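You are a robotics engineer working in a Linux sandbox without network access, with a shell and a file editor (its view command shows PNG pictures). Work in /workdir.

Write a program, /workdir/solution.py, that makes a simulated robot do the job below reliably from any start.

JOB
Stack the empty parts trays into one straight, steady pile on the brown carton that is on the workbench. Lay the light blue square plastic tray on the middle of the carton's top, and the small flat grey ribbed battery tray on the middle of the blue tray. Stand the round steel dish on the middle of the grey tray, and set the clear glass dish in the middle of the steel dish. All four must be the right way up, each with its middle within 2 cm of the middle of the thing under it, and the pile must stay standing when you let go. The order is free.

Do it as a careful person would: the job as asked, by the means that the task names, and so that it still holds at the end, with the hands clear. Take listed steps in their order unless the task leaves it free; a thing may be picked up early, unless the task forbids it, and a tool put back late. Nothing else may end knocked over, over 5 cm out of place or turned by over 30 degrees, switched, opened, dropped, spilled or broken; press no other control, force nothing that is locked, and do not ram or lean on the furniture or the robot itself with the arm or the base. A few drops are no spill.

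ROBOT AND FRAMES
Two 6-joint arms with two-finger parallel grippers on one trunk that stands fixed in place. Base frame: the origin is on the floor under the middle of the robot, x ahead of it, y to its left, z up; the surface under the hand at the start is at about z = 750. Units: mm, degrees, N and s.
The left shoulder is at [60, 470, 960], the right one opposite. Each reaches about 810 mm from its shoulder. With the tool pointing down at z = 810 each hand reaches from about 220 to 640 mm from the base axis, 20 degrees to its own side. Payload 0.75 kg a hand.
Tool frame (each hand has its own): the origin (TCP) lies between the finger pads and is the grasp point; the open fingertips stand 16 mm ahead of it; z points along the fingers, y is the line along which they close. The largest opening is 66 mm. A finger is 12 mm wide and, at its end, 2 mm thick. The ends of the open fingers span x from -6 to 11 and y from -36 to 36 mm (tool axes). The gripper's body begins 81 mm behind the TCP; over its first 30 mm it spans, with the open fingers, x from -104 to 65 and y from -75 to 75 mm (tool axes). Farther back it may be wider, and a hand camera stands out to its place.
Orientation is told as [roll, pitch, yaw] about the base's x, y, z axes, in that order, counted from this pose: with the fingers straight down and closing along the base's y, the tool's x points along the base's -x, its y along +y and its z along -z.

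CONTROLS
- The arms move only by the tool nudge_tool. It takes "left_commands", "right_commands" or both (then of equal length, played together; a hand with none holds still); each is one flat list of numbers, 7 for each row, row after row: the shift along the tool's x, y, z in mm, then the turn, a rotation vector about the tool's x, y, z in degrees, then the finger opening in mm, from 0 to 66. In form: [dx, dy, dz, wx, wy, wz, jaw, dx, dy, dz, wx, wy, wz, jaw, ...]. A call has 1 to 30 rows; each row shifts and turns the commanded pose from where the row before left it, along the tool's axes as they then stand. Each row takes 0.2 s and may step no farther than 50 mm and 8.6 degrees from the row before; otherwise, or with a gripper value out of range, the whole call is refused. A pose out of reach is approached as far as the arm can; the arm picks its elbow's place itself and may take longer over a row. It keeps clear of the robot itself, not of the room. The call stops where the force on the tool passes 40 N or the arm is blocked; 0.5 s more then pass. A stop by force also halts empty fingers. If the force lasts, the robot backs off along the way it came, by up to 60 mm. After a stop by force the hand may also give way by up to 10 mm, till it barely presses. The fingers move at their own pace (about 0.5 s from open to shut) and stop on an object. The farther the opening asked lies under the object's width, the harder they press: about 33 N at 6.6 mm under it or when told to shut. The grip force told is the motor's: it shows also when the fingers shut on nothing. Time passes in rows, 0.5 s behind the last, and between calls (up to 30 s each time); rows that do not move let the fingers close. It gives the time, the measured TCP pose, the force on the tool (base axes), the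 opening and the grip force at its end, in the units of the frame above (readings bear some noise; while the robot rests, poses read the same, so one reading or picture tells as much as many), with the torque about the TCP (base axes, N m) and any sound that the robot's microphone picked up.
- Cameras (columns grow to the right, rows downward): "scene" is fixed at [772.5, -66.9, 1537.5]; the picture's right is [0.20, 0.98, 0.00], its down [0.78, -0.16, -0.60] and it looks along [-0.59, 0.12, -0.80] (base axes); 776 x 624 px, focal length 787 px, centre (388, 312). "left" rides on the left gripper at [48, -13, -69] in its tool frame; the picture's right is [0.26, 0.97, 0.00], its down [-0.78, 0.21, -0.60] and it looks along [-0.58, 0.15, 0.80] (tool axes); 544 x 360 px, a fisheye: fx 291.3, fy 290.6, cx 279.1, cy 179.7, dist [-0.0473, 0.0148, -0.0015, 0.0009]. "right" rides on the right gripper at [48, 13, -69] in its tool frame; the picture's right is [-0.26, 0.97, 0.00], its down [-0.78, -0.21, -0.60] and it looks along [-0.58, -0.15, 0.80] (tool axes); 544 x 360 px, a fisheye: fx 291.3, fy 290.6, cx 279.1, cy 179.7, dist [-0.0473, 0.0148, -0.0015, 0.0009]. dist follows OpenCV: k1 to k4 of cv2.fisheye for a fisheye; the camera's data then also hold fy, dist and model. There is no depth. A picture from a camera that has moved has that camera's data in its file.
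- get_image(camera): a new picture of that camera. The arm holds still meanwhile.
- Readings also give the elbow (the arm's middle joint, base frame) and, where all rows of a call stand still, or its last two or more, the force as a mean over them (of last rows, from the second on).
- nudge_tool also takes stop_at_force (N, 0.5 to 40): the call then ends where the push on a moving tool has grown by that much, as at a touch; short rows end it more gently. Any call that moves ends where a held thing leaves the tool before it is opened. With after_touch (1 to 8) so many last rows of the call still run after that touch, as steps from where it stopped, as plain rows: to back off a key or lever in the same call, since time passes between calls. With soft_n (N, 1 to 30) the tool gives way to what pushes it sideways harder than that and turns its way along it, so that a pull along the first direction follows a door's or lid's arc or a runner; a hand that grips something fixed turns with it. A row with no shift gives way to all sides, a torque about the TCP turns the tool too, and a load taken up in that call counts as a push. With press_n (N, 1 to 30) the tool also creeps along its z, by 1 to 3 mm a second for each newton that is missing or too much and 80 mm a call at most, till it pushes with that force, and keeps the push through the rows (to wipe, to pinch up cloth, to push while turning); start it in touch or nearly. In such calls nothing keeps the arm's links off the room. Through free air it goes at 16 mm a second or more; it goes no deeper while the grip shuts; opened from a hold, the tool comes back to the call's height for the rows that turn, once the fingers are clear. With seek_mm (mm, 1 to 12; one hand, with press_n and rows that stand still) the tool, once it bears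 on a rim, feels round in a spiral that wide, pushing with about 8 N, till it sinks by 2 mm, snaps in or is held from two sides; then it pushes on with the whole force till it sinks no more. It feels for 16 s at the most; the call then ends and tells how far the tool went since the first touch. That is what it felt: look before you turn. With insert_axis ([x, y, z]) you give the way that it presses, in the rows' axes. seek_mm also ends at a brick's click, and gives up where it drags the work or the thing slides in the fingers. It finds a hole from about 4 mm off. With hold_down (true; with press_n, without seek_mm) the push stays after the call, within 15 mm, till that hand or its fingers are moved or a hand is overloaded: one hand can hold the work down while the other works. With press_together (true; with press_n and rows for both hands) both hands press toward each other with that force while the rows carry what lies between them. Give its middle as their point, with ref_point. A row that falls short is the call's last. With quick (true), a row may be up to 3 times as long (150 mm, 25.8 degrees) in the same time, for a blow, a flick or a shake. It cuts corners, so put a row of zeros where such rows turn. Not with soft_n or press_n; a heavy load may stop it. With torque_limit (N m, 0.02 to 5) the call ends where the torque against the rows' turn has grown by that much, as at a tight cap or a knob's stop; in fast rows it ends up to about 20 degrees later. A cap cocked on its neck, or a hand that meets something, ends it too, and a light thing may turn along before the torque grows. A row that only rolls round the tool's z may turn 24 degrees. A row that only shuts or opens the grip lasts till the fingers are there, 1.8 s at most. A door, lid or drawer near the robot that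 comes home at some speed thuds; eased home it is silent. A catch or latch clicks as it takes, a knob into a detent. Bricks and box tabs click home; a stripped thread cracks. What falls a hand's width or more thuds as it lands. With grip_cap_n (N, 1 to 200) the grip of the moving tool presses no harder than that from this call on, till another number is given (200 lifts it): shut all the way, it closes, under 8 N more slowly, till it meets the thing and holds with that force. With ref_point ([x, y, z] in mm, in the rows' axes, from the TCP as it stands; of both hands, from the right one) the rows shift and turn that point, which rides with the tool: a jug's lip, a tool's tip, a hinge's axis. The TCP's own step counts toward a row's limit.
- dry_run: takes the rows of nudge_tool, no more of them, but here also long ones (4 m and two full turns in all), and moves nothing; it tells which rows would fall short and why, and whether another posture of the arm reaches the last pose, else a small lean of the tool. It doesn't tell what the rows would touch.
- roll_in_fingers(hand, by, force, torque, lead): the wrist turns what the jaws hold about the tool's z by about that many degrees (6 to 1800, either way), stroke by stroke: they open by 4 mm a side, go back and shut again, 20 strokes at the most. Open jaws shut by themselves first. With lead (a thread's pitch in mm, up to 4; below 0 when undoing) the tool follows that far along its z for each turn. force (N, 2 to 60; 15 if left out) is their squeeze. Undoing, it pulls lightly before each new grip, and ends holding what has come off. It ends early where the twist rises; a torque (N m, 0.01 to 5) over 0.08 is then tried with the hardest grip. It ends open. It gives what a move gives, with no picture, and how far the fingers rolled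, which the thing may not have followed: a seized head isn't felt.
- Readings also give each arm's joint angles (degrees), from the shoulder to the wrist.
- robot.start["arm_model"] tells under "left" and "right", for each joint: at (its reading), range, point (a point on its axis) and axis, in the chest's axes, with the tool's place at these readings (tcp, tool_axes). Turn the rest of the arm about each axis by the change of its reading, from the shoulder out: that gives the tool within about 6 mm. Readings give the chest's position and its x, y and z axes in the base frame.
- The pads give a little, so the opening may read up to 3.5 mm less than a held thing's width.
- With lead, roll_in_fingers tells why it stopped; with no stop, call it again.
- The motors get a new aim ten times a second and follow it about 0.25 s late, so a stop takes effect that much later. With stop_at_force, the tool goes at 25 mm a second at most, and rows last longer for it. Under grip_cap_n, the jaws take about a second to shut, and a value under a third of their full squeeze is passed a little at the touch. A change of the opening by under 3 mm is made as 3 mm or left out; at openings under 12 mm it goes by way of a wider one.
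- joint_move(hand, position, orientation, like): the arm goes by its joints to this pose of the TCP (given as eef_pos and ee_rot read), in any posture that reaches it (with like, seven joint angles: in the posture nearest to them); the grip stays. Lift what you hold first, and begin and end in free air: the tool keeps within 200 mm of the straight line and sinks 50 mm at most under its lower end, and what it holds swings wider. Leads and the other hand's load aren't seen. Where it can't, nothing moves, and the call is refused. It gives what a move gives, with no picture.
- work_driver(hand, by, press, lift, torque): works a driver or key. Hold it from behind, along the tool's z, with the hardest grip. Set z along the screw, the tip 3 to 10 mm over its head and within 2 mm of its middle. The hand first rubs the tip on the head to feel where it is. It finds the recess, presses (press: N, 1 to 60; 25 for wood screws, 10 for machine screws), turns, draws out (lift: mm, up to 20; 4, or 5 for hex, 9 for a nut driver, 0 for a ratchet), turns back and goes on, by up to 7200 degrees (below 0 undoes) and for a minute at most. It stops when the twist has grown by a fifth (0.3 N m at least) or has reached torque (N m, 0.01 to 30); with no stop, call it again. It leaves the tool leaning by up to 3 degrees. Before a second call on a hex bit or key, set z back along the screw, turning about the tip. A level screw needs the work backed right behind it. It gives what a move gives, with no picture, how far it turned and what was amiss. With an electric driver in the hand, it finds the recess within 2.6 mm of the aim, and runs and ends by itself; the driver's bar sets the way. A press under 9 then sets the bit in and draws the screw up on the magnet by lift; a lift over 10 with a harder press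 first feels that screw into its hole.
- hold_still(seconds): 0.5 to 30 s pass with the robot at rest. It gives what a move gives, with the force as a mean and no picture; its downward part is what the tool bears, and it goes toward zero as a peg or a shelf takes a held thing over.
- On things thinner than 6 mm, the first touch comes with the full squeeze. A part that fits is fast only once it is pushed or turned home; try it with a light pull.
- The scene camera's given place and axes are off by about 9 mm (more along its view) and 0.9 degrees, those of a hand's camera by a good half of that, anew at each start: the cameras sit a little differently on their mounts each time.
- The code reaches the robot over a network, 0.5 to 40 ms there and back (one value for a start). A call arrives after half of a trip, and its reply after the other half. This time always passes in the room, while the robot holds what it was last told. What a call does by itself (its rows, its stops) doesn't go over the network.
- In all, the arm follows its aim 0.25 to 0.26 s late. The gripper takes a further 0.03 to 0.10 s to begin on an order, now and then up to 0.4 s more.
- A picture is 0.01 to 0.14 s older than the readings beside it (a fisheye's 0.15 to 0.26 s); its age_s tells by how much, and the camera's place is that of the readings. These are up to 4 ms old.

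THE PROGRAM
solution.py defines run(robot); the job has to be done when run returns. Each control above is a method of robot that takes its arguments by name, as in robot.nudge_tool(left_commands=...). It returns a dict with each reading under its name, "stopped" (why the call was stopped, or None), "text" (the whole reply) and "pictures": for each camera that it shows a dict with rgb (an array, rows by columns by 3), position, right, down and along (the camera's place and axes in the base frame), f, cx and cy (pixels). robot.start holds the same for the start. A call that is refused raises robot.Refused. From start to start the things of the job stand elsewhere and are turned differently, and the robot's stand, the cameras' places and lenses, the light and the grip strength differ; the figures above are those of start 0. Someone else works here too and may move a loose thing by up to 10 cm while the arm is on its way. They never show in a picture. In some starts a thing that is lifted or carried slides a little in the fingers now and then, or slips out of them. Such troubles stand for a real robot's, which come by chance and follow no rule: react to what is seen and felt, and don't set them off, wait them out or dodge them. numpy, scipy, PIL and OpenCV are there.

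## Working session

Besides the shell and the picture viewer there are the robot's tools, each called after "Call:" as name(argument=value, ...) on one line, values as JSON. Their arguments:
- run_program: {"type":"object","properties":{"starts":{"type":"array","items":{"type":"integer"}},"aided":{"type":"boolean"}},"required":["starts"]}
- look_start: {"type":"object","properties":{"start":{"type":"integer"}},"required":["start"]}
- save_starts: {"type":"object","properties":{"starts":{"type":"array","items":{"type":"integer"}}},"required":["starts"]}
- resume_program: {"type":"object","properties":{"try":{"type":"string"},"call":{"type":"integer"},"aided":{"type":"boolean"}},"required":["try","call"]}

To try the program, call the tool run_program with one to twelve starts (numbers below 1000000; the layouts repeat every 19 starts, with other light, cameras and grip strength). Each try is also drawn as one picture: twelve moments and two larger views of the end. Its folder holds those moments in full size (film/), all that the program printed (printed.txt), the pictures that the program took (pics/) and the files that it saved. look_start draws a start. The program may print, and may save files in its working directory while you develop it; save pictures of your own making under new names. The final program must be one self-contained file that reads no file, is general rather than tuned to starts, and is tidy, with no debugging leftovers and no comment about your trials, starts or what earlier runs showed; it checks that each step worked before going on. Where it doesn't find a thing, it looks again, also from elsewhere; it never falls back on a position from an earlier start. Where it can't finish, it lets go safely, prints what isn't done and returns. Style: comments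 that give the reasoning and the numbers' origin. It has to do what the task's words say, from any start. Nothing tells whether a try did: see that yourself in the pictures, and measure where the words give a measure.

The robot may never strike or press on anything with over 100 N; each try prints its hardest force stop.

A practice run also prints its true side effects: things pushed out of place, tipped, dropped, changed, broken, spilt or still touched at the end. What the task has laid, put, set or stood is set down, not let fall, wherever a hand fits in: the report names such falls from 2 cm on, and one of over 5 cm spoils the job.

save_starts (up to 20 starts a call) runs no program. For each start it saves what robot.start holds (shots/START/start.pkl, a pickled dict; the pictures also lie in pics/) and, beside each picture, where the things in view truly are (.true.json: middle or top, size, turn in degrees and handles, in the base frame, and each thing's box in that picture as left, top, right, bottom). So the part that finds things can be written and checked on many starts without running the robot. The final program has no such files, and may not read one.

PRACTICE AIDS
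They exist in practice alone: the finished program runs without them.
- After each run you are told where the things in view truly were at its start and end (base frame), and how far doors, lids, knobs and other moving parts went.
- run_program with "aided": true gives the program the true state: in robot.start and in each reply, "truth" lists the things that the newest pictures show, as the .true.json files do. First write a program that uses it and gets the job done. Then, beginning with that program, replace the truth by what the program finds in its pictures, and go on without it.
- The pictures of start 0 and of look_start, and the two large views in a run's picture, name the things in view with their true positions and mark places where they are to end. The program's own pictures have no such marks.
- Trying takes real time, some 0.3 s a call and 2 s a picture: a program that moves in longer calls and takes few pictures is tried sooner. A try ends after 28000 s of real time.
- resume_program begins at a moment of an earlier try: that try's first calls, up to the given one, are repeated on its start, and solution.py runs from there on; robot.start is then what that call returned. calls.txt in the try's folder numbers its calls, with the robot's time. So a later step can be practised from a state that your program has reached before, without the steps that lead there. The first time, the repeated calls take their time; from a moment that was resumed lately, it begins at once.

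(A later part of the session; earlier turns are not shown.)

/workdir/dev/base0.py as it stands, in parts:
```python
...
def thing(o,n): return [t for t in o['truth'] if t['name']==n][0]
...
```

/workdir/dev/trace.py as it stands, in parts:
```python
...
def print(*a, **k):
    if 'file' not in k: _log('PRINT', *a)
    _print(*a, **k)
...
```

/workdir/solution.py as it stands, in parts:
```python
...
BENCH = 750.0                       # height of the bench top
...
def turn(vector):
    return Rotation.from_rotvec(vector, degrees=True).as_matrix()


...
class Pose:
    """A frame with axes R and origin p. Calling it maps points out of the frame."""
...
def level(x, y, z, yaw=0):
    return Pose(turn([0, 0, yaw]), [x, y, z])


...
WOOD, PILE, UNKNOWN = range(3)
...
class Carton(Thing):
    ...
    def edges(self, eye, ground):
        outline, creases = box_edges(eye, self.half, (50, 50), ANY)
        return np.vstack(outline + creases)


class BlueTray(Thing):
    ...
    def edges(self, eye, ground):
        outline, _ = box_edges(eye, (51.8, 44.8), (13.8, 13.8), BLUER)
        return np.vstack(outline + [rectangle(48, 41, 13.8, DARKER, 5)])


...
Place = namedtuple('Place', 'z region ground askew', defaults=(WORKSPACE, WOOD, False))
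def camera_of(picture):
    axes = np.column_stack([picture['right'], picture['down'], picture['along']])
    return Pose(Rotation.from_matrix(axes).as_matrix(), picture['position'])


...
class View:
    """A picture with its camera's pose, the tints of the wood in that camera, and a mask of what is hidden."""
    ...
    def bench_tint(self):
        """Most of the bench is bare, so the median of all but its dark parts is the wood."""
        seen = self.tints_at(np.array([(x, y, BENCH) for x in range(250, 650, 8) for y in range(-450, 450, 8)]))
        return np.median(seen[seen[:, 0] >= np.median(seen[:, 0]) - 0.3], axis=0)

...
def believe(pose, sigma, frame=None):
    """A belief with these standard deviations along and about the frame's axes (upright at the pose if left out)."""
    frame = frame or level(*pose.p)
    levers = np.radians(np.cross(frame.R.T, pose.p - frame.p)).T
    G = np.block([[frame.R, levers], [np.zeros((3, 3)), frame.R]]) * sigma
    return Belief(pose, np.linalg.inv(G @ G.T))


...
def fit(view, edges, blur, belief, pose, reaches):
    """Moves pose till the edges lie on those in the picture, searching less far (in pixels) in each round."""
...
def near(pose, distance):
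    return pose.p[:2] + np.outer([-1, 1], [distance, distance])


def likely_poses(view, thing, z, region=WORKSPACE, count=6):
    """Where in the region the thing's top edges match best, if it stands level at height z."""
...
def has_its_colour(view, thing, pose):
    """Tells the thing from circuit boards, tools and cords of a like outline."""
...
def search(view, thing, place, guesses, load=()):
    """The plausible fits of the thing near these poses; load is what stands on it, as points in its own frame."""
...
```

Call:
run_program(starts=[366,367,368,369,370,371,372,373,374,375,376,377], aided=false)

```text
start 366: the program ran to its end; ended at 219 s after 140 calls; force stops 0; side effects: none; picture: runs/062_start366/film.png
truly, at the start (base frame, mm): board holder middle [500.0, 220.0, 797.0], turned 180.0 degrees; sensor board carton middle [510.0, 65.0, 775.0], turned 5.0 degrees; battery tray middle [526.0, -162.0, 754.0], turned 180.0 degrees; steel parts dish middle [439.0, -372.0, 763.0], turned -169.0 degrees; glass dish middle [330.0, 103.0, 766.0], turned -79.0 degrees; solder wire dispenser middle [586.0, -178.0, 758.0], turned 2.0 degrees; wire reel middle [500.0, 220.0, 770.0], turned 180.0 degrees; sensor board middle [670.0, -180.0, 756.0], turned -96.0 degrees; soldering iron cord middle [671.0, -388.0, 757.0]; soldering iron middle [777.0, -290.0, 794.0], turned -90.0 degrees; fume extractor switch middle [803.0, -213.0, 883.0], turned to -12.0 degrees (shut -12.0, open 12.0); controller board middle [670.0, -50.0, 758.0], turned -83.0 degrees; cartridge fuse middle [595.0, -550.0, 753.0], turned -11.0 degrees; rechargeable battery middle [700.0, -490.0, 757.0], turned 180.0 degrees; extractor rotor middle [828.0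, -170.0, 815.0], turned to 0.0 degrees (shut 0.0, open 360.0); soldering iron stand middle [805.0, -290.0, 779.0], turned 180.0 degrees
truly, at the end (base frame, mm): board holder middle [510.0, 66.0, 807.0], turned 140.0 degrees; sensor board carton middle [510.0, 65.0, 775.0], turned 5.0 degrees; battery tray middle [514.0, 66.0, 813.0], turned -130.0 degrees; steel parts dish middle [517.0, 69.0, 830.0], turned -28.0 degrees; glass dish middle [517.0, 69.0, 848.0], turned -122.0 degrees; wire reel middle [500.0, 220.0, 770.0], turned -180.0 degrees; magnifying glass middle [670.0, 450.0, 759.0], turned -160.0 degrees; cartridge fuse middle [595.0, -550.0, 753.0], turned -11.0 degrees; solder wire dispenser middle [586.0, -178.0, 758.0], turned 2.0 degrees; cartridge fuse middle [595.0, -600.0, 753.0], turned -11.0 degrees; soldering iron cord middle [671.0, -388.0, 757.0]
truly, parts that move: fume extractor switch turns from -12 (shut) to 12 (open) degrees: -12 at the start, -12 to -12 on the way, -12 at the end; extractor rotor turns from 0 (shut) to 360 (open) degrees: 0 at the start, 0 to 0 on the way, 0 at the end; temperature knob turns from 0 (shut) to 240 (open) degrees: 0 at the start, 0 to 0 on the way, 0 at the end

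start 367: the program ran to its end; ended at 219 s after 140 calls; force stops 0; side effects: none; picture: runs/062_start367/film.png
truly, at the start (base frame, mm): board holder middle [500.0, 320.0, 797.0], turned 180.0 degrees; sensor board carton middle [416.0, 77.0, 775.0], turned -131.0 degrees; battery tray middle [514.0, -69.0, 754.0], turned 180.0 degrees; steel parts dish middle [424.0, -283.0, 763.0], turned -79.0 degrees; glass dish middle [378.0, 317.0, 766.0], turned -110.0 degrees; wire reel middle [500.0, 320.0, 770.0], turned 180.0 degrees; solder wire dispenser middle [586.0, -78.0, 758.0], turned 2.0 degrees; sensor board middle [670.0, -80.0, 756.0], turned -96.0 degrees; cross screwdriver middle [690.0, 235.0, 765.0], turned -175.0 degrees; soldering iron cord middle [671.0, -288.0, 757.0]
truly, at the end (base frame, mm): board holder middle [418.0, 77.0, 807.0], turned 138.0 degrees; sensor board carton middle [416.0, 77.0, 775.0], turned -131.0 degrees; battery tray middle [421.0, 77.0, 813.0], turned -131.0 degrees; steel parts dish middle [422.0, 78.0, 830.0], turned 13.0 degrees; glass dish middle [422.0, 78.0, 848.0], turned 174.0 degrees; wire reel middle [500.0, 320.0, 770.0], turned 180.0 degrees; red test probe middle [381.0, -830.0, 756.0], turned -87.0 degrees; black test probe middle [410.0, -817.0, 756.0], turned -85.0 degrees; leather desk pad middle [474.0, -688.0, 751.0], turned -179.0 degrees; blue hook-up wire middle [463.0, -834.0, 777.0]; red hook-up wire middle [467.0, -837.0, 780.0]; black hook-up wire middle [469.0, -837.0, 777.0]; orange hook-up wire middle [475.0, -839.0, 774.0]; magnifying glass middle [670.0, 550.0, 759.0], turned -160.0 degrees; ribbon cable middle [513.0, -804.0, 768.0], turned to 0.0 degrees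 (shut 0.0, open 80.0); circuit board middle [435.0, -917.0, 777.0], turned 177.0 degrees
truly, parts that move: fume extractor switch turns from -12 (shut) to 12 (open) degrees: -12 at the start, -12 to -12 on the way, -12 at the end; extractor rotor turns from 0 (shut) to 360 (open) degrees: 0 at the start, 0 to 0 on the way, 0 at the end; ribbon cable turns from 0 (shut) to 80 (open) degrees: 0 at the start, 0 to 0 on the way, 0 at the end

start 368: the program ran to its end; ended at 227 s after 141 calls; force stops 0; side effects: none; picture: runs/062_start368/film.png
truly, at the start (base frame, mm): board holder middle [450.0, 320.0, 797.0], turned 180.0 degrees; sensor board carton middle [424.0, 33.0, 775.0], turned 2.0 degrees; battery tray middle [477.0, -158.0, 754.0], turned 180.0 degrees; steel parts dish middle [301.0, -91.0, 763.0], turned -86.0 degrees; glass dish middle [323.0, 282.0, 766.0], turned -69.0 degrees; wire reel middle [450.0, 320.0, 770.0], turned 180.0 degrees; solder wire dispenser middle [536.0, -78.0, 758.0], turned 2.0 degrees; cross screwdriver middle [640.0, 235.0, 765.0], turned -175.0 degrees; sensor board middle [620.0, -80.0, 756.0], turned -96.0 degrees; magnifying glass middle [620.0, 550.0, 759.0], turned -160.0 degrees; controller board middle [620.0, 50.0, 758.0], turned -83.0 degrees; antistatic brush middle [722.0, 160.0, 756.0], turned -172.0 degrees; soldering iron cord middle [621.0, -288.0, 757.0]; fume extractor switch middle [753.0, -113.0, 883.0], turned to -12.0 degrees (shut -12.0, open 12.0); soldering iron middle [727.0, -190.0, 794.0], turned -90.0 degrees
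truly, at the end (base frame, mm): board holder middle [425.0, 33.0, 807.0], turned -178.0 degrees; sensor board carton middle [424.0, 33.0, 775.0], turned 2.0 degrees; battery tray middle [430.0, 34.0, 813.0], turned -88.0 degrees; steel parts dish middle [431.0, 33.0, 830.0], turned 19.0 degrees; glass dish middle [431.0, 33.0, 848.0], turned -157.0 degrees; wire reel middle [451.0, 320.0, 770.0], turned 180.0 degrees; cartridge fuse middle [545.0, -450.0, 753.0], turned -11.0 degrees; cartridge fuse middle [545.0, -500.0, 753.0], turned -11.0 degrees; leather desk pad middle [424.0, -688.0, 751.0], turned -179.0 degrees; usb stick middle [589.0, -541.0, 754.0], turned -110.0 degrees; magnifying glass middle [620.0, 550.0, 759.0], turned -160.0 degrees; soldering iron cord middle [621.0, -288.0, 757.0]; rechargeable battery middle [650.0, -390.0, 757.0], turned 180.0 degrees; rechargeable battery middle [630.0, -580.0, 757.0], turned 180.0 degrees; rechargeable battery middle [650.0, -550.0, 757.0], turned 180.0 degrees; cross screwdriver middle [640.0, 235.0, 765.0], turned -175.0 degrees
truly, parts that move: fume extractor switch turns from -12 (shut) to 12 (open) degrees: -12 at the start, -12 to -12 on the way, -12 at the end; extractor rotor turns from 0 (shut) to 360 (open) degrees: 0 at the start, 0 to 0 on the way, 0 at the end

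start 369: the program ran to its end; ended at 240 s after 152 calls; force stops 0; side effects: none; picture: runs/062_start369/film.png
truly, at the start (base frame, mm): board holder middle [450.0, 370.0, 797.0], turned 180.0 degrees; sensor board carton middle [456.0, 128.0, 775.0], turned -74.0 degrees; battery tray middle [471.0, -127.0, 754.0], turned 180.0 degrees; steel parts dish middle [285.0, -42.0, 763.0], turned 119.0 degrees; glass dish middle [297.0, 282.0, 766.0], turned 79.0 degrees; wire reel middle [450.0, 370.0, 770.0], turned 180.0 degrees; cross screwdriver middle [640.0, 285.0, 765.0], turned -175.0 degrees; magnifying glass middle [620.0, 600.0, 759.0], turned -160.0 degrees; solder wire dispenser middle [536.0, -28.0, 758.0], turned 2.0 degrees; controller board middle [620.0, 100.0, 758.0], turned -83.0 degrees; antistatic brush middle [722.0, 210.0, 756.0], turned -172.0 degrees
truly, at the end (base frame, mm): board holder middle [456.0, 128.0, 807.0], turned 136.0 degrees; sensor board carton middle [456.0, 128.0, 775.0], turned -74.0 degrees; battery tray middle [453.0, 127.0, 813.0], turned -134.0 degrees; steel parts dish middle [454.0, 125.0, 830.0], turned -122.0 degrees; glass dish middle [454.0, 125.0, 848.0], turned 19.0 degrees; wire reel middle [450.0, 370.0, 770.0], turned 180.0 degrees; red test probe middle [331.0, -780.0, 756.0], turned -87.0 degrees; black test probe middle [360.0, -767.0, 756.0], turned -85.0 degrees; leather desk pad middle [424.0, -638.0, 751.0], turned -179.0 degrees; blue hook-up wire middle [413.0, -784.0, 777.0]; red hook-up wire middle [417.0, -787.0, 780.0]; black hook-up wire middle [419.0, -787.0, 777.0]; orange hook-up wire middle [425.0, -789.0, 774.0]; teal hook-up wire middle [428.0, -790.0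, 771.0]; circuit board middle [385.0, -867.0, 777.0], turned 177.0 degrees; ribbon cable middle [472.0, -776.0, 772.0], turned to 0.0 degrees (shut 0.0, open 80.0)
truly, parts that move: needle post seven turns from 0 (shut) to 25 (open) degrees: 0 at the start, 0 to 0 on the way, 0 at the end; ribbon cable turns from 0 (shut) to 80 (open) degrees: -0 at the start, -0 to -0 on the way, -0 at the end; ribbon cable turns from 0 (shut) to 80 (open) degrees: -0.1 at the start, -0.1 to -0.1 on the way, -0.1 at the end; ribbon cable turns from 0 (shut) to 80 (open) degrees: 0.2 at the start, 0.2 to 0.2 on the way, 0.2 at the end; fume extractor switch turns from -12 (shut) to 12 (open) degrees: -12 at the start, -12 to -12 on the way, -12 at the end; ribbon cable turns from 0 (shut) to 80 (open) degrees: 0.2 at the start, 0 to 0.2 on the way, 0 at the end; extractor rotor turns from 0 (shut) to 360 (open) degrees: 0 at the start, 0 to 0 on the way, 0 at the end; temperature knob turns from 0 (shut) to 240 (open) degrees: 0 at the start, 0 to 0 on the way, 0 at the end

start 370: the program ran to its end; ended at 294 s after 181 calls; force stops 0; side effects: none; picture: runs/062_start370/film.png
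truly, at the start (base frame, mm): board holder middle [500.0, 320.0, 797.0], turned 180.0 degrees; sensor board carton middle [420.0, 152.0, 775.0], turned 95.0 degrees; battery tray middle [366.0, -44.0, 754.0], turned 180.0 degrees; steel parts dish middle [454.0, -284.0, 763.0], turned 76.0 degrees; glass dish middle [371.0, 310.0, 766.0], turned 154.0 degrees; wire reel middle [500.0, 320.0, 770.0], turned 180.0 degrees; cross screwdriver middle [690.0, 235.0, 765.0], turned -175.0 degrees; controller board middle [670.0, 50.0, 758.0], turned -83.0 degrees; solder wire dispenser middle [586.0, -78.0, 758.0], turned 2.0 degrees
truly, at the end (base frame, mm): board holder middle [420.0, 151.0, 807.0], turned 95.0 degrees; sensor board carton middle [420.0, 152.0, 775.0], turned 95.0 degrees; battery tray middle [419.0, 148.0, 813.0], turned 5.0 degrees; steel parts dish middle [420.0, 150.0, 830.0], turned -144.0 degrees; glass dish middle [420.0, 150.0, 848.0], turned 112.0 degrees; wire reel middle [500.0, 320.0, 770.0], turned 180.0 degrees; cartridge fuse middle [595.0, -450.0, 753.0], turned -11.0 degrees; cartridge fuse middle [595.0, -500.0, 753.0], turned -11.0 degrees; leather desk pad middle [474.0, -688.0, 751.0], turned -179.0 degrees; usb stick middle [639.0, -541.0, 754.0], turned -110.0 degrees; magnifying glass middle [670.0, 550.0, 759.0], turned -160.0 degrees; soldering iron cord middle [671.0, -288.0, 757.0]; rechargeable battery middle [700.0, -390.0, 757.0], turned 180.0 degrees
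truly, parts that move: fume extractor switch turns from -12 (shut) to 12 (open) degrees: -12 at the start, -12 to -12 on the way, -12 at the end; temperature knob turns from 0 (shut) to 240 (open) degrees: 0 at the start, 0 to 0 on the way, 0 at the end
Trouble: the grey tray is no longer under the hand.

start 371: the program ran to its end; ended at 213 s after 130 calls; force stops 0; side effects: none; picture: runs/062_start371/film.png
truly, at the start (base frame, mm): board holder middle [450.0, 270.0, 797.0], turned -180.0 degrees; sensor board carton middle [457.0, 86.0, 775.0], turned -10.0 degrees; battery tray middle [367.0, -72.0, 754.0], turned -180.0 degrees; steel parts dish middle [361.0, -351.0, 763.0], turned -173.0 degrees; glass dish middle [289.0, 277.0, 766.0], turned -24.0 degrees; wire reel middle [450.0, 270.0, 770.0], turned 180.0 degrees; solder wire dispenser middle [536.0, -127.0, 758.0], turned 2.0 degrees; cross screwdriver middle [640.0, 185.0, 765.0], turned -175.0 degrees; sensor board middle [620.0, -130.0, 756.0], turned -96.0 degrees; controller board middle [620.0, 0.0, 758.0], turned -83.0 degrees; antistatic brush middle [722.0, 110.0, 756.0], turned -172.0 degrees; soldering iron cord middle [621.0, -338.0, 757.0]; fume extractor switch middle [753.0, -163.0, 883.0], turned to -12.0 degrees (shut -12.0, open 12.0); soldering iron middle [728.0, -239.0, 794.0], turned -90.0 degrees
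truly, at the end (base frame, mm): board holder middle [457.0, 87.0, 807.0], turned 170.0 degrees; sensor board carton middle [457.0, 86.0, 775.0], turned -10.0 degrees; battery tray middle [456.0, 87.0, 813.0], turned -99.0 degrees; steel parts dish middle [458.0, 91.0, 830.0], turned -59.0 degrees; glass dish middle [458.0, 91.0, 848.0], turned -110.0 degrees; wire reel middle [450.0, 270.0, 770.0], turned 180.0 degrees; cartridge fuse middle [545.0, -500.0, 753.0], turned -11.0 degrees; cartridge fuse middle [545.0, -550.0, 753.0], turned -11.0 degrees; magnifying glass middle [620.0, 500.0, 759.0], turned -160.0 degrees; soldering iron cord middle [621.0, -338.0, 757.0]; usb stick middle [589.0, -591.0, 754.0], turned -110.0 degrees; solder wire dispenser middle [536.0, -127.0, 758.0], turned 2.0 degrees; rechargeable battery middle [650.0, -440.0, 757.0], turned -180.0 degrees; leather desk pad middle [425.0, -738.0, 751.0], turned -179.0 degrees; rechargeable battery middle [630.0, -630.0, 757.0], turned -180.0 degrees; rechargeable battery middle [650.0, -600.0, 757.0], turned -180.0 degrees
truly, parts that move: fume extractor switch turns from -12 (shut) to 12 (open) degrees: -12 at the start, -12 to -12 on the way, -12 at the end; extractor rotor turns from 0 (shut) to 360 (open) degrees: 0 at the start, 0 to 0 on the way, 0 at the end

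start 372: the program ran to its end; ended at 232 s after 147 calls; force stops 0; side effects: none; picture: runs/062_start372/film.png
truly, at the start (base frame, mm): board holder middle [400.0, 270.0, 797.0], turned 180.0 degrees; sensor board carton middle [297.0, 49.0, 775.0], turned -85.0 degrees; battery tray middle [409.0, -235.0, 754.0], turned 180.0 degrees; steel parts dish middle [305.0, -267.0, 763.0], turned -76.0 degrees; glass dish middle [283.0, 185.0, 766.0], turned -99.0 degrees; wire reel middle [400.0, 270.0, 770.0], turned 180.0 degrees; cross screwdriver middle [590.0, 185.0, 765.0], turned -175.0 degrees; solder wire dispenser middle [486.0, -128.0, 758.0], turned 2.0 degrees; controller board middle [570.0, 0.0, 758.0], turned -83.0 degrees; antistatic brush middle [672.0, 110.0, 756.0], turned -172.0 degrees; sensor board middle [570.0, -130.0, 756.0], turned -96.0 degrees; magnifying glass middle [570.0, 500.0, 759.0], turned -160.0 degrees; fume extractor switch middle [703.0, -163.0, 883.0], turned to -12.0 degrees (shut -12.0, open 12.0); soldering iron cord middle [571.0, -338.0, 757.0]; soldering iron middle [677.0, -240.0, 794.0], turned -90.0 degrees; extractor rotor middle [728.0, -120.0, 815.0], turned to 0.0 degrees (shut 0.0, open 360.0)
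truly, at the end (base frame, mm): board holder middle [298.0, 50.0, 807.0], turned -175.0 degrees; sensor board carton middle [297.0, 49.0, 775.0], turned -85.0 degrees; battery tray middle [299.0, 53.0, 813.0], turned -85.0 degrees; steel parts dish middle [298.0, 55.0, 830.0], turned 28.0 degrees; glass dish middle [298.0, 55.0, 848.0], turned 1.0 degrees; wire reel middle [400.0, 270.0, 770.0], turned 180.0 degrees; cartridge fuse middle [495.0, -500.0, 753.0], turned -11.0 degrees; cartridge fuse middle [495.0, -550.0, 753.0], turned -11.0 degrees; magnifying glass middle [570.0, 500.0, 759.0], turned -160.0 degrees; soldering iron cord middle [571.0, -338.0, 757.0]; rechargeable battery middle [600.0, -440.0, 757.0], turned 180.0 degrees; solder wire dispenser middle [486.0, -128.0, 758.0], turned 2.0 degrees; usb stick middle [538.0, -591.0, 754.0], turned -110.0 degrees; leather desk pad middle [374.0, -738.0, 751.0], turned -179.0 degrees; cross screwdriver middle [590.0, 185.0, 765.0], turned -175.0 degrees; rechargeable battery middle [600.0, -600.0, 757.0], turned 180.0 degrees
truly, parts that move: fume extractor switch turns from -12 (shut) to 12 (open) degrees: -12 at the start, -12 to -12 on the way, -12 at the end; extractor rotor turns from 0 (shut) to 360 (open) degrees: 0 at the start, 0 to 0 on the way, 0 at the end

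start 373: the program ran to its end; ended at 220 s after 131 calls; force stops 0; side effects: none; picture: runs/062_start373/film.png
truly, at the start (base frame, mm): board holder middle [400.0, 270.0, 797.0], turned -180.0 degrees; sensor board carton middle [332.0, 79.0, 775.0], turned -88.0 degrees; battery tray middle [283.0, -163.0, 754.0], turned -180.0 degrees; steel parts dish middle [333.0, -339.0, 763.0], turned -108.0 degrees; glass dish middle [286.0, 246.0, 766.0], turned -3.0 degrees; wire reel middle [400.0, 270.0, 770.0], turned 180.0 degrees; solder wire dispenser middle [486.0, -127.0, 758.0], turned 2.0 degrees; cross screwdriver middle [590.0, 185.0, 765.0], turned -175.0 degrees; controller board middle [570.0, 0.0, 758.0], turned -83.0 degrees; sensor board middle [570.0, -130.0, 756.0], turned -96.0 degrees; antistatic brush middle [672.0, 110.0, 756.0], turned -172.0 degrees
truly, at the end (base frame, mm): board holder middle [334.0, 77.0, 807.0], turned -178.0 degrees; sensor board carton middle [332.0, 79.0, 775.0], turned -89.0 degrees; battery tray middle [335.0, 73.0, 813.0], turned 91.0 degrees; steel parts dish middle [334.0, 76.0, 830.0], turned -2.0 degrees; glass dish middle [334.0, 76.0, 848.0], turned -51.0 degrees; cartridge fuse middle [495.0, -500.0, 753.0], turned -11.0 degrees; cartridge fuse middle [495.0, -550.0, 753.0], turned -11.0 degrees; soldering iron cord middle [571.0, -338.0, 757.0]; rechargeable battery middle [600.0, -440.0, 757.0], turned -180.0 degrees; usb stick middle [539.0, -591.0, 754.0], turned -110.0 degrees; solder wire dispenser middle [486.0, -127.0, 758.0], turned 2.0 degrees; leather desk pad middle [375.0, -738.0, 751.0], turned -179.0 degrees; rechargeable battery middle [600.0, -600.0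, 757.0], turned -180.0 degrees; rechargeable battery middle [580.0, -630.0, 757.0], turned -180.0 degrees; soldering iron middle [678.0, -239.0, 794.0], turned -90.0 degrees; sensor board middle [570.0, -130.0, 756.0], turned -96.0 degrees
truly, parts that move: fume extractor switch turns from -12 (shut) to 12 (open) degrees: -12 at the start, -12 to -12 on the way, -12 at the end; extractor rotor turns from 0 (shut) to 360 (open) degrees: 0 at the start, 0 to 0 on the way, 0 at the end; temperature knob turns from 0 (shut) to 240 (open) degrees: 0 at the start, 0 to 0 on the way, 0 at the end

start 374: the program ran to its end; ended at 2712 s after 769 calls; force stops 0; side effects: board tray tipped; board tray was dropped, not set down; picture: runs/062_start374/film.png
truly, at the start (base frame, mm): board holder middle [500.0, 220.0, 797.0], turned 180.0 degrees; sensor board carton middle [467.0, 5.0, 775.0], turned -165.0 degrees; battery tray middle [455.0, -153.0, 754.0], turned 180.0 degrees; steel parts dish middle [342.0, -262.0, 763.0], turned 90.0 degrees; glass dish middle [321.0, 139.0, 766.0], turned 36.0 degrees; wire reel middle [500.0, 220.0, 770.0], turned 180.0 degrees; solder wire dispenser middle [586.0, -178.0, 758.0], turned 2.0 degrees; sensor board middle [670.0, -180.0, 756.0], turned -96.0 degrees; controller board middle [670.0, -50.0, 758.0], turned -83.0 degrees; soldering iron cord middle [671.0, -388.0, 757.0]
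truly, at the end (base frame, mm): board holder middle [552.0, 0.0, 785.0], turned 105.0 degrees; sensor board carton middle [467.0, 5.0, 775.0], turned -165.0 degrees; battery tray middle [455.0, -153.0, 754.0], turned 180.0 degrees; steel parts dish middle [342.0, -262.0, 763.0], turned 90.0 degrees; glass dish middle [321.0, 139.0, 766.0], turned 36.0 degrees; wire reel middle [500.0, 220.0, 770.0], turned 180.0 degrees; cartridge fuse middle [595.0, -550.0, 753.0], turned -11.0 degrees; magnifying glass middle [670.0, 450.0, 759.0], turned -160.0 degrees; solder wire dispenser middle [586.0, -178.0, 758.0], turned 2.0 degrees; cartridge fuse middle [595.0, -600.0, 753.0], turned -11.0 degrees; soldering iron cord middle [671.0, -388.0, 757.0]
truly, parts that move: fume extractor switch turns from -12 (shut) to 12 (open) degrees: -12 at the start, -12 to -12 on the way, -12 at the end; extractor rotor turns from 0 (shut) to 360 (open) degrees: 0 at the start, 0 to 0 on the way, 0 at the end; temperature knob turns from 0 (shut) to 240 (open) degrees: 0 at the start, 0 to 0 on the way, 0 at the end
Trouble: the left arm's move ended early (stopped in row 14 (left hand): the held thing left the tool; the commanded pose is now the measured one).
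Trouble: the blue tray is nowhere to be seen.
Trouble: the blue tray is nowhere to be seen.
Trouble: the blue tray is nowhere to be seen.
Trouble: the blue tray is nowhere to be seen.
Trouble: the blue tray is nowhere to be seen.
Trouble: the blue tray is nowhere to be seen.
Trouble: the blue tray is nowhere to be seen.
Trouble: the blue tray is nowhere to be seen.
Trouble: the blue tray is nowhere to be seen.
Trouble: the blue tray is nowhere to be seen.
Trouble: the blue tray is nowhere to be seen.
Not done: the blue tray is not on the middle of the carton.
Not done: the grey tray is not on the middle of the blue tray.
Not done: the steel dish is not on the middle of the grey tray.
Not done: the glass dish is not on the middle of the steel dish.

start 375: the program ran to its end; ended at 218 s after 140 calls; force stops 0; side effects: none; picture: runs/062_start375/film.png
truly, at the start (base frame, mm): board holder middle [450.0, 270.0, 797.0], turned 180.0 degrees; sensor board carton middle [436.0, 83.0, 775.0], turned 176.0 degrees; battery tray middle [361.0, -81.0, 754.0], turned 180.0 degrees; steel parts dish middle [459.0, -323.0, 763.0], turned 33.0 degrees; glass dish middle [301.0, 45.0, 766.0], turned 87.0 degrees; wire reel middle [450.0, 270.0, 770.0], turned 180.0 degrees; solder wire dispenser middle [536.0, -128.0, 758.0], turned 2.0 degrees; cross screwdriver middle [640.0, 185.0, 765.0], turned -175.0 degrees; controller board middle [620.0, 0.0, 758.0], turned -83.0 degrees; antistatic brush middle [722.0, 110.0, 756.0], turned -172.0 degrees; sensor board middle [620.0, -130.0, 756.0], turned -96.0 degrees; magnifying glass middle [620.0, 500.0, 759.0], turned -160.0 degrees
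truly, at the end (base frame, mm): board holder middle [437.0, 83.0, 807.0], turned 175.0 degrees; sensor board carton middle [436.0, 83.0, 775.0], turned 176.0 degrees; battery tray middle [438.0, 84.0, 813.0], turned -95.0 degrees; steel parts dish middle [441.0, 86.0, 830.0], turned 138.0 degrees; glass dish middle [441.0, 86.0, 848.0], turned 5.0 degrees; wire reel middle [450.0, 270.0, 770.0], turned 180.0 degrees; cartridge fuse middle [545.0, -500.0, 753.0], turned -11.0 degrees; cartridge fuse middle [545.0, -550.0, 753.0], turned -11.0 degrees; magnifying glass middle [620.0, 500.0, 759.0], turned -160.0 degrees; soldering iron cord middle [621.0, -338.0, 757.0]; usb stick middle [588.0, -591.0, 754.0], turned -110.0 degrees; solder wire dispenser middle [536.0, -128.0, 758.0], turned 2.0 degrees; rechargeable battery middle [650.0, -440.0, 757.0], turned 180.0 degrees; leather desk pad middle [424.0, -738.0, 751.0], turned -179.0 degrees; rechargeable battery middle [630.0, -630.0, 757.0], turned 180.0 degrees; rechargeable battery middle [650.0, -600.0, 757.0], turned 180.0 degrees
truly, parts that move: extractor rotor turns from 0 (shut) to 360 (open) degrees: 0 at the start, 0 to 0 on the way, 0 at the end; fume extractor switch turns from -12 (shut) to 12 (open) degrees: -12 at the start, -12 to -12 on the way, -12 at the end; temperature knob turns from 0 (shut) to 240 (open) degrees: 0 at the start, 0 to 0 on the way, 0 at the end

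start 376: the program ran to its end; ended at 212 s after 132 calls; force stops 0; side effects: none; picture: runs/062_start376/film.png
truly, at the start (base frame, mm): board holder middle [450.0, 270.0, 797.0], turned -180.0 degrees; sensor board carton middle [459.0, 101.0, 775.0], turned 4.0 degrees; battery tray middle [437.0, -40.0, 754.0], turned -180.0 degrees; steel parts dish middle [458.0, -314.0, 763.0], turned -177.0 degrees; glass dish middle [307.0, 183.0, 766.0], turned -128.0 degrees; wire reel middle [450.0, 270.0, 770.0], turned 180.0 degrees; solder wire dispenser middle [536.0, -127.0, 758.0], turned 2.0 degrees; cross screwdriver middle [640.0, 185.0, 765.0], turned -175.0 degrees; controller board middle [620.0, 0.0, 758.0], turned -83.0 degrees; sensor board middle [620.0, -130.0, 756.0], turned -96.0 degrees; antistatic brush middle [722.0, 110.0, 756.0], turned -172.0 degrees; soldering iron cord middle [621.0, -338.0, 757.0]; fume extractor switch middle [753.0, -163.0, 883.0], turned to -12.0 degrees (shut -12.0, open 12.0)
truly, at the end (base frame, mm): board holder middle [458.0, 100.0, 807.0], turned 94.0 degrees; sensor board carton middle [459.0, 101.0, 775.0], turned 4.0 degrees; battery tray middle [458.0, 100.0, 813.0], turned -177.0 degrees; steel parts dish middle [461.0, 102.0, 830.0], turned -54.0 degrees; glass dish middle [460.0, 102.0, 848.0], turned 171.0 degrees; wire reel middle [450.0, 270.0, 770.0], turned 180.0 degrees; cartridge fuse middle [545.0, -500.0, 753.0], turned -11.0 degrees; cartridge fuse middle [545.0, -550.0, 753.0], turned -11.0 degrees; magnifying glass middle [620.0, 500.0, 759.0], turned -160.0 degrees; soldering iron cord middle [621.0, -338.0, 757.0]; solder wire dispenser middle [536.0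, -127.0, 758.0], turned 2.0 degrees; usb stick middle [589.0, -591.0, 754.0], turned -110.0 degrees; rechargeable battery middle [650.0, -440.0, 757.0], turned -180.0 degrees; leather desk pad middle [425.0, -738.0, 751.0], turned -179.0 degrees; rechargeable battery middle [630.0, -630.0, 757.0], turned -180.0 degrees; rechargeable battery middle [650.0, -600.0, 757.0], turned -180.0 degrees
truly, parts that move: fume extractor switch turns from -12 (shut) to 12 (open) degrees: -12 at the start, -12 to -12 on the way, -12 at the end; extractor rotor turns from 0 (shut) to 360 (open) degrees: 0 at the start, 0 to 0 on the way, 0 at the end; temperature knob turns from 0 (shut) to 240 (open) degrees: 0 at the start, 0 to 0 on the way, 0 at the end

start 377: the program ran to its end; ended at 214 s after 139 calls; force stops 0; side effects: none; picture: runs/062_start377/film.png
truly, at the start (base frame, mm): board holder middle [450.0, 270.0, 797.0], turned -180.0 degrees; sensor board carton middle [446.0, 24.0, 775.0], turned 105.0 degrees; battery tray middle [446.0, -147.0, 754.0], turned -180.0 degrees; steel parts dish middle [417.0, -275.0, 763.0], turned 124.0 degrees; glass dish middle [293.0, 109.0, 766.0], turned -81.0 degrees; solder wire dispenser middle [536.0, -127.0, 758.0], turned 2.0 degrees; sensor board middle [620.0, -130.0, 756.0], turned -96.0 degrees; controller board middle [620.0, 0.0, 758.0], turned -83.0 degrees; soldering iron cord middle [621.0, -338.0, 757.0]; fume extractor switch middle [753.0, -163.0, 883.0], turned to -12.0 degrees (shut -12.0, open 12.0); soldering iron middle [728.0, -239.0, 794.0], turned -90.0 degrees; wire reel middle [450.0, 270.0, 770.0], turned 180.0 degrees; extractor rotor middle [778.0, -120.0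, 815.0], turned to 0.0 degrees (shut 0.0, open 360.0); fume extractor middle [785.0, -120.0, 824.0], turned -90.0 degrees; soldering iron stand middle [755.0, -240.0, 779.0], turned 180.0 degrees
truly, at the end (base frame, mm): board holder middle [445.0, 21.0, 807.0], turned 105.0 degrees; sensor board carton middle [446.0, 24.0, 775.0], turned 105.0 degrees; battery tray middle [440.0, 23.0, 813.0], turned -164.0 degrees; steel parts dish middle [442.0, 25.0, 830.0], turned -162.0 degrees; glass dish middle [442.0, 25.0, 848.0], turned -152.0 degrees; wire reel middle [450.0, 270.0, 770.0], turned 180.0 degrees; cartridge fuse middle [545.0, -500.0, 753.0], turned -11.0 degrees; cartridge fuse middle [545.0, -550.0, 753.0], turned -11.0 degrees; soldering iron cord middle [621.0, -338.0, 757.0]; solder wire dispenser middle [536.0, -127.0, 758.0], turned 2.0 degrees; usb stick middle [589.0, -591.0, 754.0], turned -110.0 degrees; rechargeable battery middle [650.0, -440.0, 757.0], turned -180.0 degrees; leather desk pad middle [425.0, -738.0, 751.0], turned -179.0 degrees; cross screwdriver middle [640.0, 185.0, 765.0], turned -175.0 degrees
truly, parts that move: fume extractor switch turns from -12 (shut) to 12 (open) degrees: -12 at the start, -12 to -12 on the way, -12 at the end; extractor rotor turns from 0 (shut) to 360 (open) degrees: 0 at the start, 0 to 0 on the way, 0 at the end; temperature knob turns from 0 (shut) to 240 (open) degrees: 0 at the start, 0 to 0 on the way, 0 at the end
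```

View /workdir/runs/062_start374/film.png

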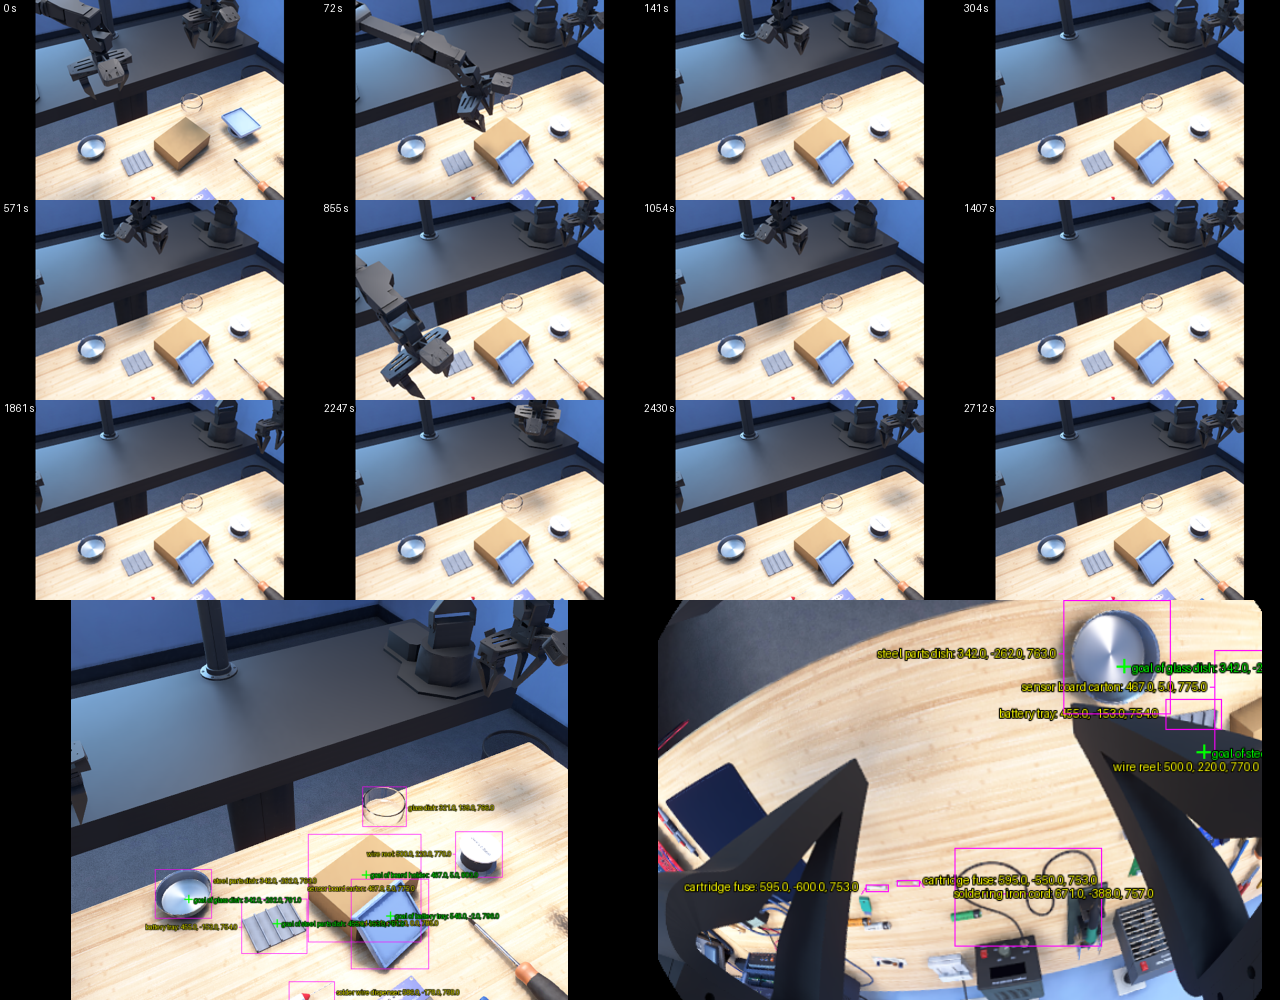

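```bash
cd /workdir && head -45 runs/062_start374/calls.txt | cut -c1-200; ls runs/062_start374/pics | head -60; ls runs/062_start374/pics | wc -l; python3 - <<'E'
import math
d={366:[(510,65),(510,66),(514,66),(517,69),(517,69)],367:[(416,77),(418,77),(421,77),(422,78),(422,78)],368:[(424,33),(425,33),(430,34),(431,33),(431,33)],
369:[(456,128),(456,128),(453,127),(454,125),(454,125)],370:[(420,152),(420,151),(419,148),(420,150),(420,150)],371:[(457,86),(457,87),(456,87),(458,91),(458,91)],
372:[(297,49),(298,50),(299,53),(298,55),(298,55)],373:[(332,79),(334,77),(335,73),(334,76),(334,76)],375:[(436,83),(437,83),(438,84),(441,86),(441,86)],
376:[(459,101),(458,100),(458,100),(461,102),(460,102)],377:[(446,24),(445,21),(440,23),(442,25),(442,25)]}
for s,p in d.items(): print(s,[round(math.dist(a,b),1) for a,b in zip(p,p[1:])])
E
```

```text
1 4.3 s nudge_tool
2 6.3 s nudge_tool
3 6.3 s get_image
4 17.9 s get_image
5 23.0 s nudge_tool
6 23.0 s get_image
7 28.4 s nudge_tool
8 28.4 s get_image
9 31.5 s nudge_tool
10 31.5 s get_image
11 34.7 s nudge_tool
12 34.7 s get_image
13 38.6 s nudge_tool
14 38.6 s get_image
15 44.2 s nudge_tool
16 45.1 s nudge_tool
17 45.1 s get_image
18 46.4 s nudge_tool
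19 47.3 s nudge_tool
20 47.3 s get_image
21 48.6 s nudge_tool
22 50.3 s nudge_tool
23 52.2 s nudge_tool
24 52.2 s get_image
25 53.5 s nudge_tool
26 57.5 s nudge_tool
27 60.8 s nudge_tool
28 60.8 s get_image
29 71.8 s nudge_tool
30 71.9 s get_image
31 79.3 s nudge_tool
32 79.4 s get_image
33 88.8 s nudge_tool
34 91.7 s nudge_tool
35 91.7 s get_image
36 99.2 s nudge_tool
37 99.2 s get_image
38 107.7 s nudge_tool
39 107.7 s get_image
40 117.3 s nudge_tool
41 117.3 s get_image
42 124.7 s nudge_tool
43 124.7 s get_image
44 132.8 s nudge_tool
45 132.8 s get_image
000_left.json
000_left.png
000_right.json
000_right.png
000_scene.json
000_scene.png
004_scene.json
004_scene.png
005_scene.json
005_scene.png
008_left.json
008_left.png
011_scene.json
011_scene.png
013_left.json
013_left.png
016_left.json
016_left.png
018_left.json
018_left.png
022_left.json
022_left.png
025_left.json
025_left.png
030_left.json
030_left.png
035_scene.json
035_scene.png
038_right.json
038_right.png
041_right.json
041_right.png
045_left.json
045_left.png
048_left.json
048_left.png
051_left.json
051_left.png
054_left.json
054_left.png
057_left.json
057_left.png
060_left.json
060_left.png
063_left.json
063_left.png
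065_left.json
065_left.png
068_left.json
068_left.png
072_right.json
072_right.png
075_right.json
075_right.png
077_right.json
077_right.png
080_right.json
080_right.png
082_right.json
082_right.png
704
366 [1.0, 4.0, 4.2, 0.0]
367 [2.0, 3.0, 1.4, 0.0]
368 [1.0, 5.1, 1.4, 0.0]
369 [0.0, 3.2, 2.2, 0.0]
370 [1.0, 3.2, 2.2, 0.0]
371 [1.0, 1.0, 4.5, 0.0]
372 [1.4, 3.2, 2.2, 0.0]
373 [2.8, 4.1, 3.2, 0.0]
375 [1.0, 1.4, 3.6, 0.0]
376 [1.4, 0.0, 3.6, 1.0]
377 [3.2, 5.4, 2.8, 0.0]
```

```bash
cd /workdir && nproc && cat > dev/lean.py <<'E'
import sys, json, time, numpy as np
from PIL import Image
sys.path.insert(0,'/workdir')
from solution import *
def load(f):
    p=json.load(open(f+'.json')); p['rgb']=np.array(Image.open(f+'.png').convert('RGB')); 
    v=View(p,camera_of(p)); v.wood=v.bench_tint(); return v
def leaning(thing, carton, shifts=(-30,0,30)):
    for angle, distance in ((0,55),(90,75),(180,55),(270,75)):
        for i,half in enumerate(thing.half):
            for tilt in (36,):
                t=np.radians(tilt)
                for s in shifts:
                    foot=distance+50/np.tan(t)
                    yield carton@level(0,0,0,angle)@Pose(turn([0,tilt,0]),[foot-half*np.cos(t),s,half*np.sin(t)])@level(0,0,0,90*i)
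carton=level(467,5,750,-165)
d='runs/062_start374/pics/'
for f in sys.argv[1:]:
    v=load(d+f); t=time.time(); out=[]
    for g in leaning(BLUE,carton):
        pose=g
        for reaches in ((20,8,5),(3,2)):
            fd=fit(v,lambda eye:BLUE.edges(eye,UNKNOWN),0.5,believe(pose,(12,12,8,8,8,10)),pose,reaches); pose=fd.pose
        out.append(fd)
    out.sort(key=quality,reverse=True)
    print(f,round(time.time()-t,1),[(round(o.score,2),round(o.seen,2),o.pose.p.round().tolist(),round(o.pose.tilt),round(o.pose.yaw),has_its_colour(v,BLUE,o.pose)) for o in out[:3]])
    t=time.time()
    for h in (14,32):
        pl=Place(BENCH+h,near(level(520,0,0),110),UNKNOWN,True)
        r=sorted(search(v,BLUE,pl,list(likely_poses(v,BLUE,pl.z,pl.region))),key=quality,reverse=True)
        print('   old',h,round(time.time()-t,1),[(round(o.score,2),o.pose.p.round().tolist(),round(o.pose.tilt)) for o in r[:2]])
E
for f in 035_scene 038_right 041_right 045_left 048_left 051_left 054_left 057_left; do OMP_NUM_THREADS=1 timeout 100 python3 dev/lean.py $f > /tmp/l_$f.txt 2>&1 & done; wait; cat /tmp/l_*.txt
python3 -c "
from PIL import Image
fs='038_right 041_right 045_left 048_left 051_left 054_left'.split()
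W=Image.new('RGB',(544*3,720))
for i,f in enumerate(fs): W.paste(Image.open('runs/062_start374/pics/'+f+'.png'),(544*(i%3),360*(i//3)))
W.save('/tmp/m374.png')"
```

```text
2
035_scene 2.8 [(np.float64(0.72), np.float64(1.0), [555.0, -11.0, 795.0], 42, 104, np.True_), (np.float64(0.5), np.float64(1.0), [535.0, 13.0, 761.0], 54, 16, np.True_), (np.float64(0.46), np.float64(1.0), [562.0, -12.0, 803.0], 54, 13, np.True_)]
   old 14 5.7 [(np.float64(0.47), [549.0, 6.0, 769.0], 36), (np.float64(0.46), [549.0, 6.0, 767.0], 36)]
   old 32 11.2 [(np.float64(0.46), [552.0, -6.0, 783.0], 34), (np.float64(0.45), [553.0, -7.0, 784.0], 34)]
038_right 2.4 [(np.float64(0.62), np.float64(1.0), [545.0, -12.0, 772.0], 45, 18, np.True_), (np.float64(0.3), np.float64(1.0), [552.0, -16.0, 777.0], 35, 104, np.False_), (np.float64(0.29), np.float64(0.96), [412.0, 93.0, 789.0], 19, 99, True)]
   old 14 4.4 []
   old 32 10.1 []
041_right 2.8 [(np.float64(0.66), np.float64(1.0), [539.0, -20.0, 781.0], 44, 15, np.True_), (np.float64(0.51), np.float64(1.0), [542.0, -22.0, 778.0], 44, 108, np.True_), (np.float64(0.4), np.float64(1.0), [535.0, -0.0, 779.0], 45, 17, np.True_)]
   old 14 5.6 []
   old 32 11.3 [(np.float64(0.39), [677.0, -74.0, 751.0], 4), (np.float64(0.39), [673.0, -74.0, 754.0], 5)]
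045_left 3.1 [(np.float64(0.27), np.float64(1.0), [456.0, -113.0, 781.0], 36, 21, np.False_), (np.float64(0.27), np.float64(1.0), [499.0, -96.0, 776.0], 48, 33, np.False_), (np.float64(0.26), np.float64(1.0), [465.0, -109.0, 779.0], 48, -81, np.False_)]
   old 14 5.9 []
   old 32 11.3 []
048_left 3.1 [(np.float64(0.35), np.float64(1.0), [546.0, -15.0, 778.0], 41, 100, True), (np.float64(0.34), np.float64(1.0), [538.0, -10.0, 785.0], 41, 14, True), (np.float64(0.29), np.float64(1.0), [526.0, -99.0, 795.0], 27, -91, np.False_)]
   old 14 5.8 [(np.float64(0.48), [618.0, -52.0, 760.0], 10), (np.float64(0.48), [616.0, -50.0, 762.0], 10)]
   old 32 11.3 [(np.float64(0.46), [589.0, -33.0, 778.0], 12), (np.float64(0.46), [586.0, -30.0, 780.0], 12)]
051_left 2.9 [(np.float64(0.46), np.float64(1.0), [570.0, -3.0, 791.0], 13, 115, np.True_), (np.float64(0.42), np.float64(1.0), [550.0, -9.0, 805.0], 18, 3, np.True_), (np.float64(0.4), np.float64(1.0), [554.0, 13.0, 800.0], 15, 21, np.True_)]
   old 14 5.8 [(np.float64(0.44), [626.0, -52.0, 761.0], 10), (np.float64(0.44), [629.0, -55.0, 759.0], 9)]
   old 32 11.3 [(np.float64(0.48), [602.0, -31.0, 773.0], 11), (np.float64(0.48), [587.0, -19.0, 782.0], 12)]
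054_left 2.8 [(np.float64(0.69), np.float64(1.0), [548.0, -13.0, 779.0], 43, 104, np.True_), (np.float64(0.69), np.float64(1.0), [548.0, -13.0, 779.0], 43, 104, np.True_), (np.float64(0.68), np.float64(1.0), [536.0, -4.0, 792.0], 45, 10, np.True_)]
   old 14 5.9 [(np.float64(0.5), [597.0, -44.0, 779.0], 27), (np.float64(0.5), [596.0, -44.0, 779.0], 27)]
   old 32 11.6 [(np.float64(0.49), [595.0, -44.0, 781.0], 27), (np.float64(0.49), [594.0, -44.0, 781.0], 26)]
057_left 3.0 [(np.float64(0.67), np.float64(1.0), [549.0, -15.0, 779.0], 43, 105, np.True_), (np.float64(0.66), np.float64(1.0), [548.0, -10.0, 780.0], 45, 8, np.True_), (np.float64(0.64), np.float64(1.0), [543.0, -6.0, 786.0], 43, 106, np.True_)]
   old 14 5.9 [(np.float64(0.43), [585.0, -19.0, 785.0], 23), (np.float64(0.43), [586.0, -20.0, 784.0], 24)]
   old 32 11.3 [(np.float64(0.48), [573.0, -10.0, 797.0], 21), (np.float64(0.48), [571.0, -8.0, 798.0], 21)]
```

View /tmp/m374.png

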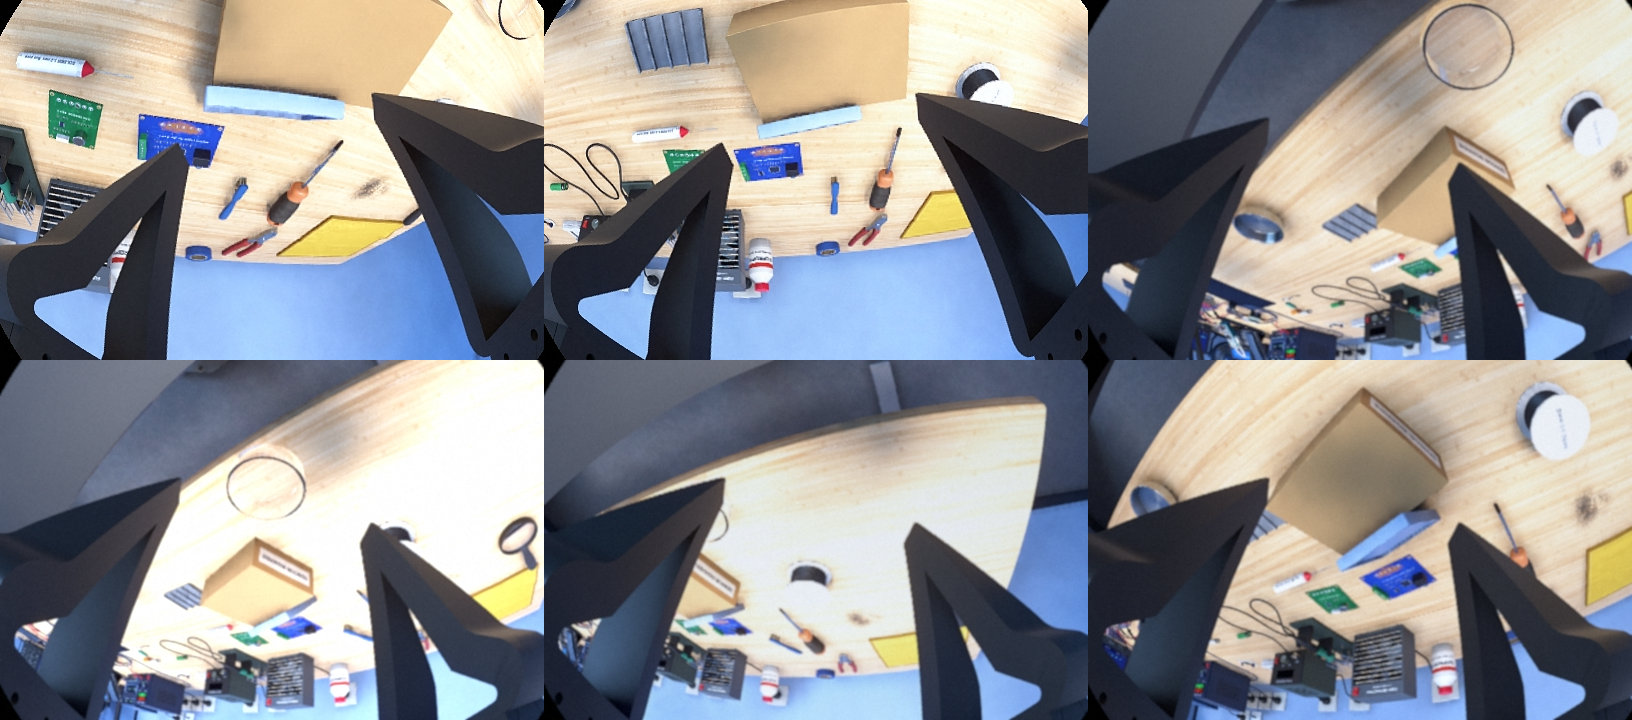

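```bash
cd /workdir && cmp solution.py runs/062_start377/solution.py && cmp solution.py runs/061_start354/solution.py && echo "same file as tested" && grep -nE "open\(|truth|pickle|imwrite|\.save\(|import (os|sys|json)" solution.py
```

```text
same file as tested
```

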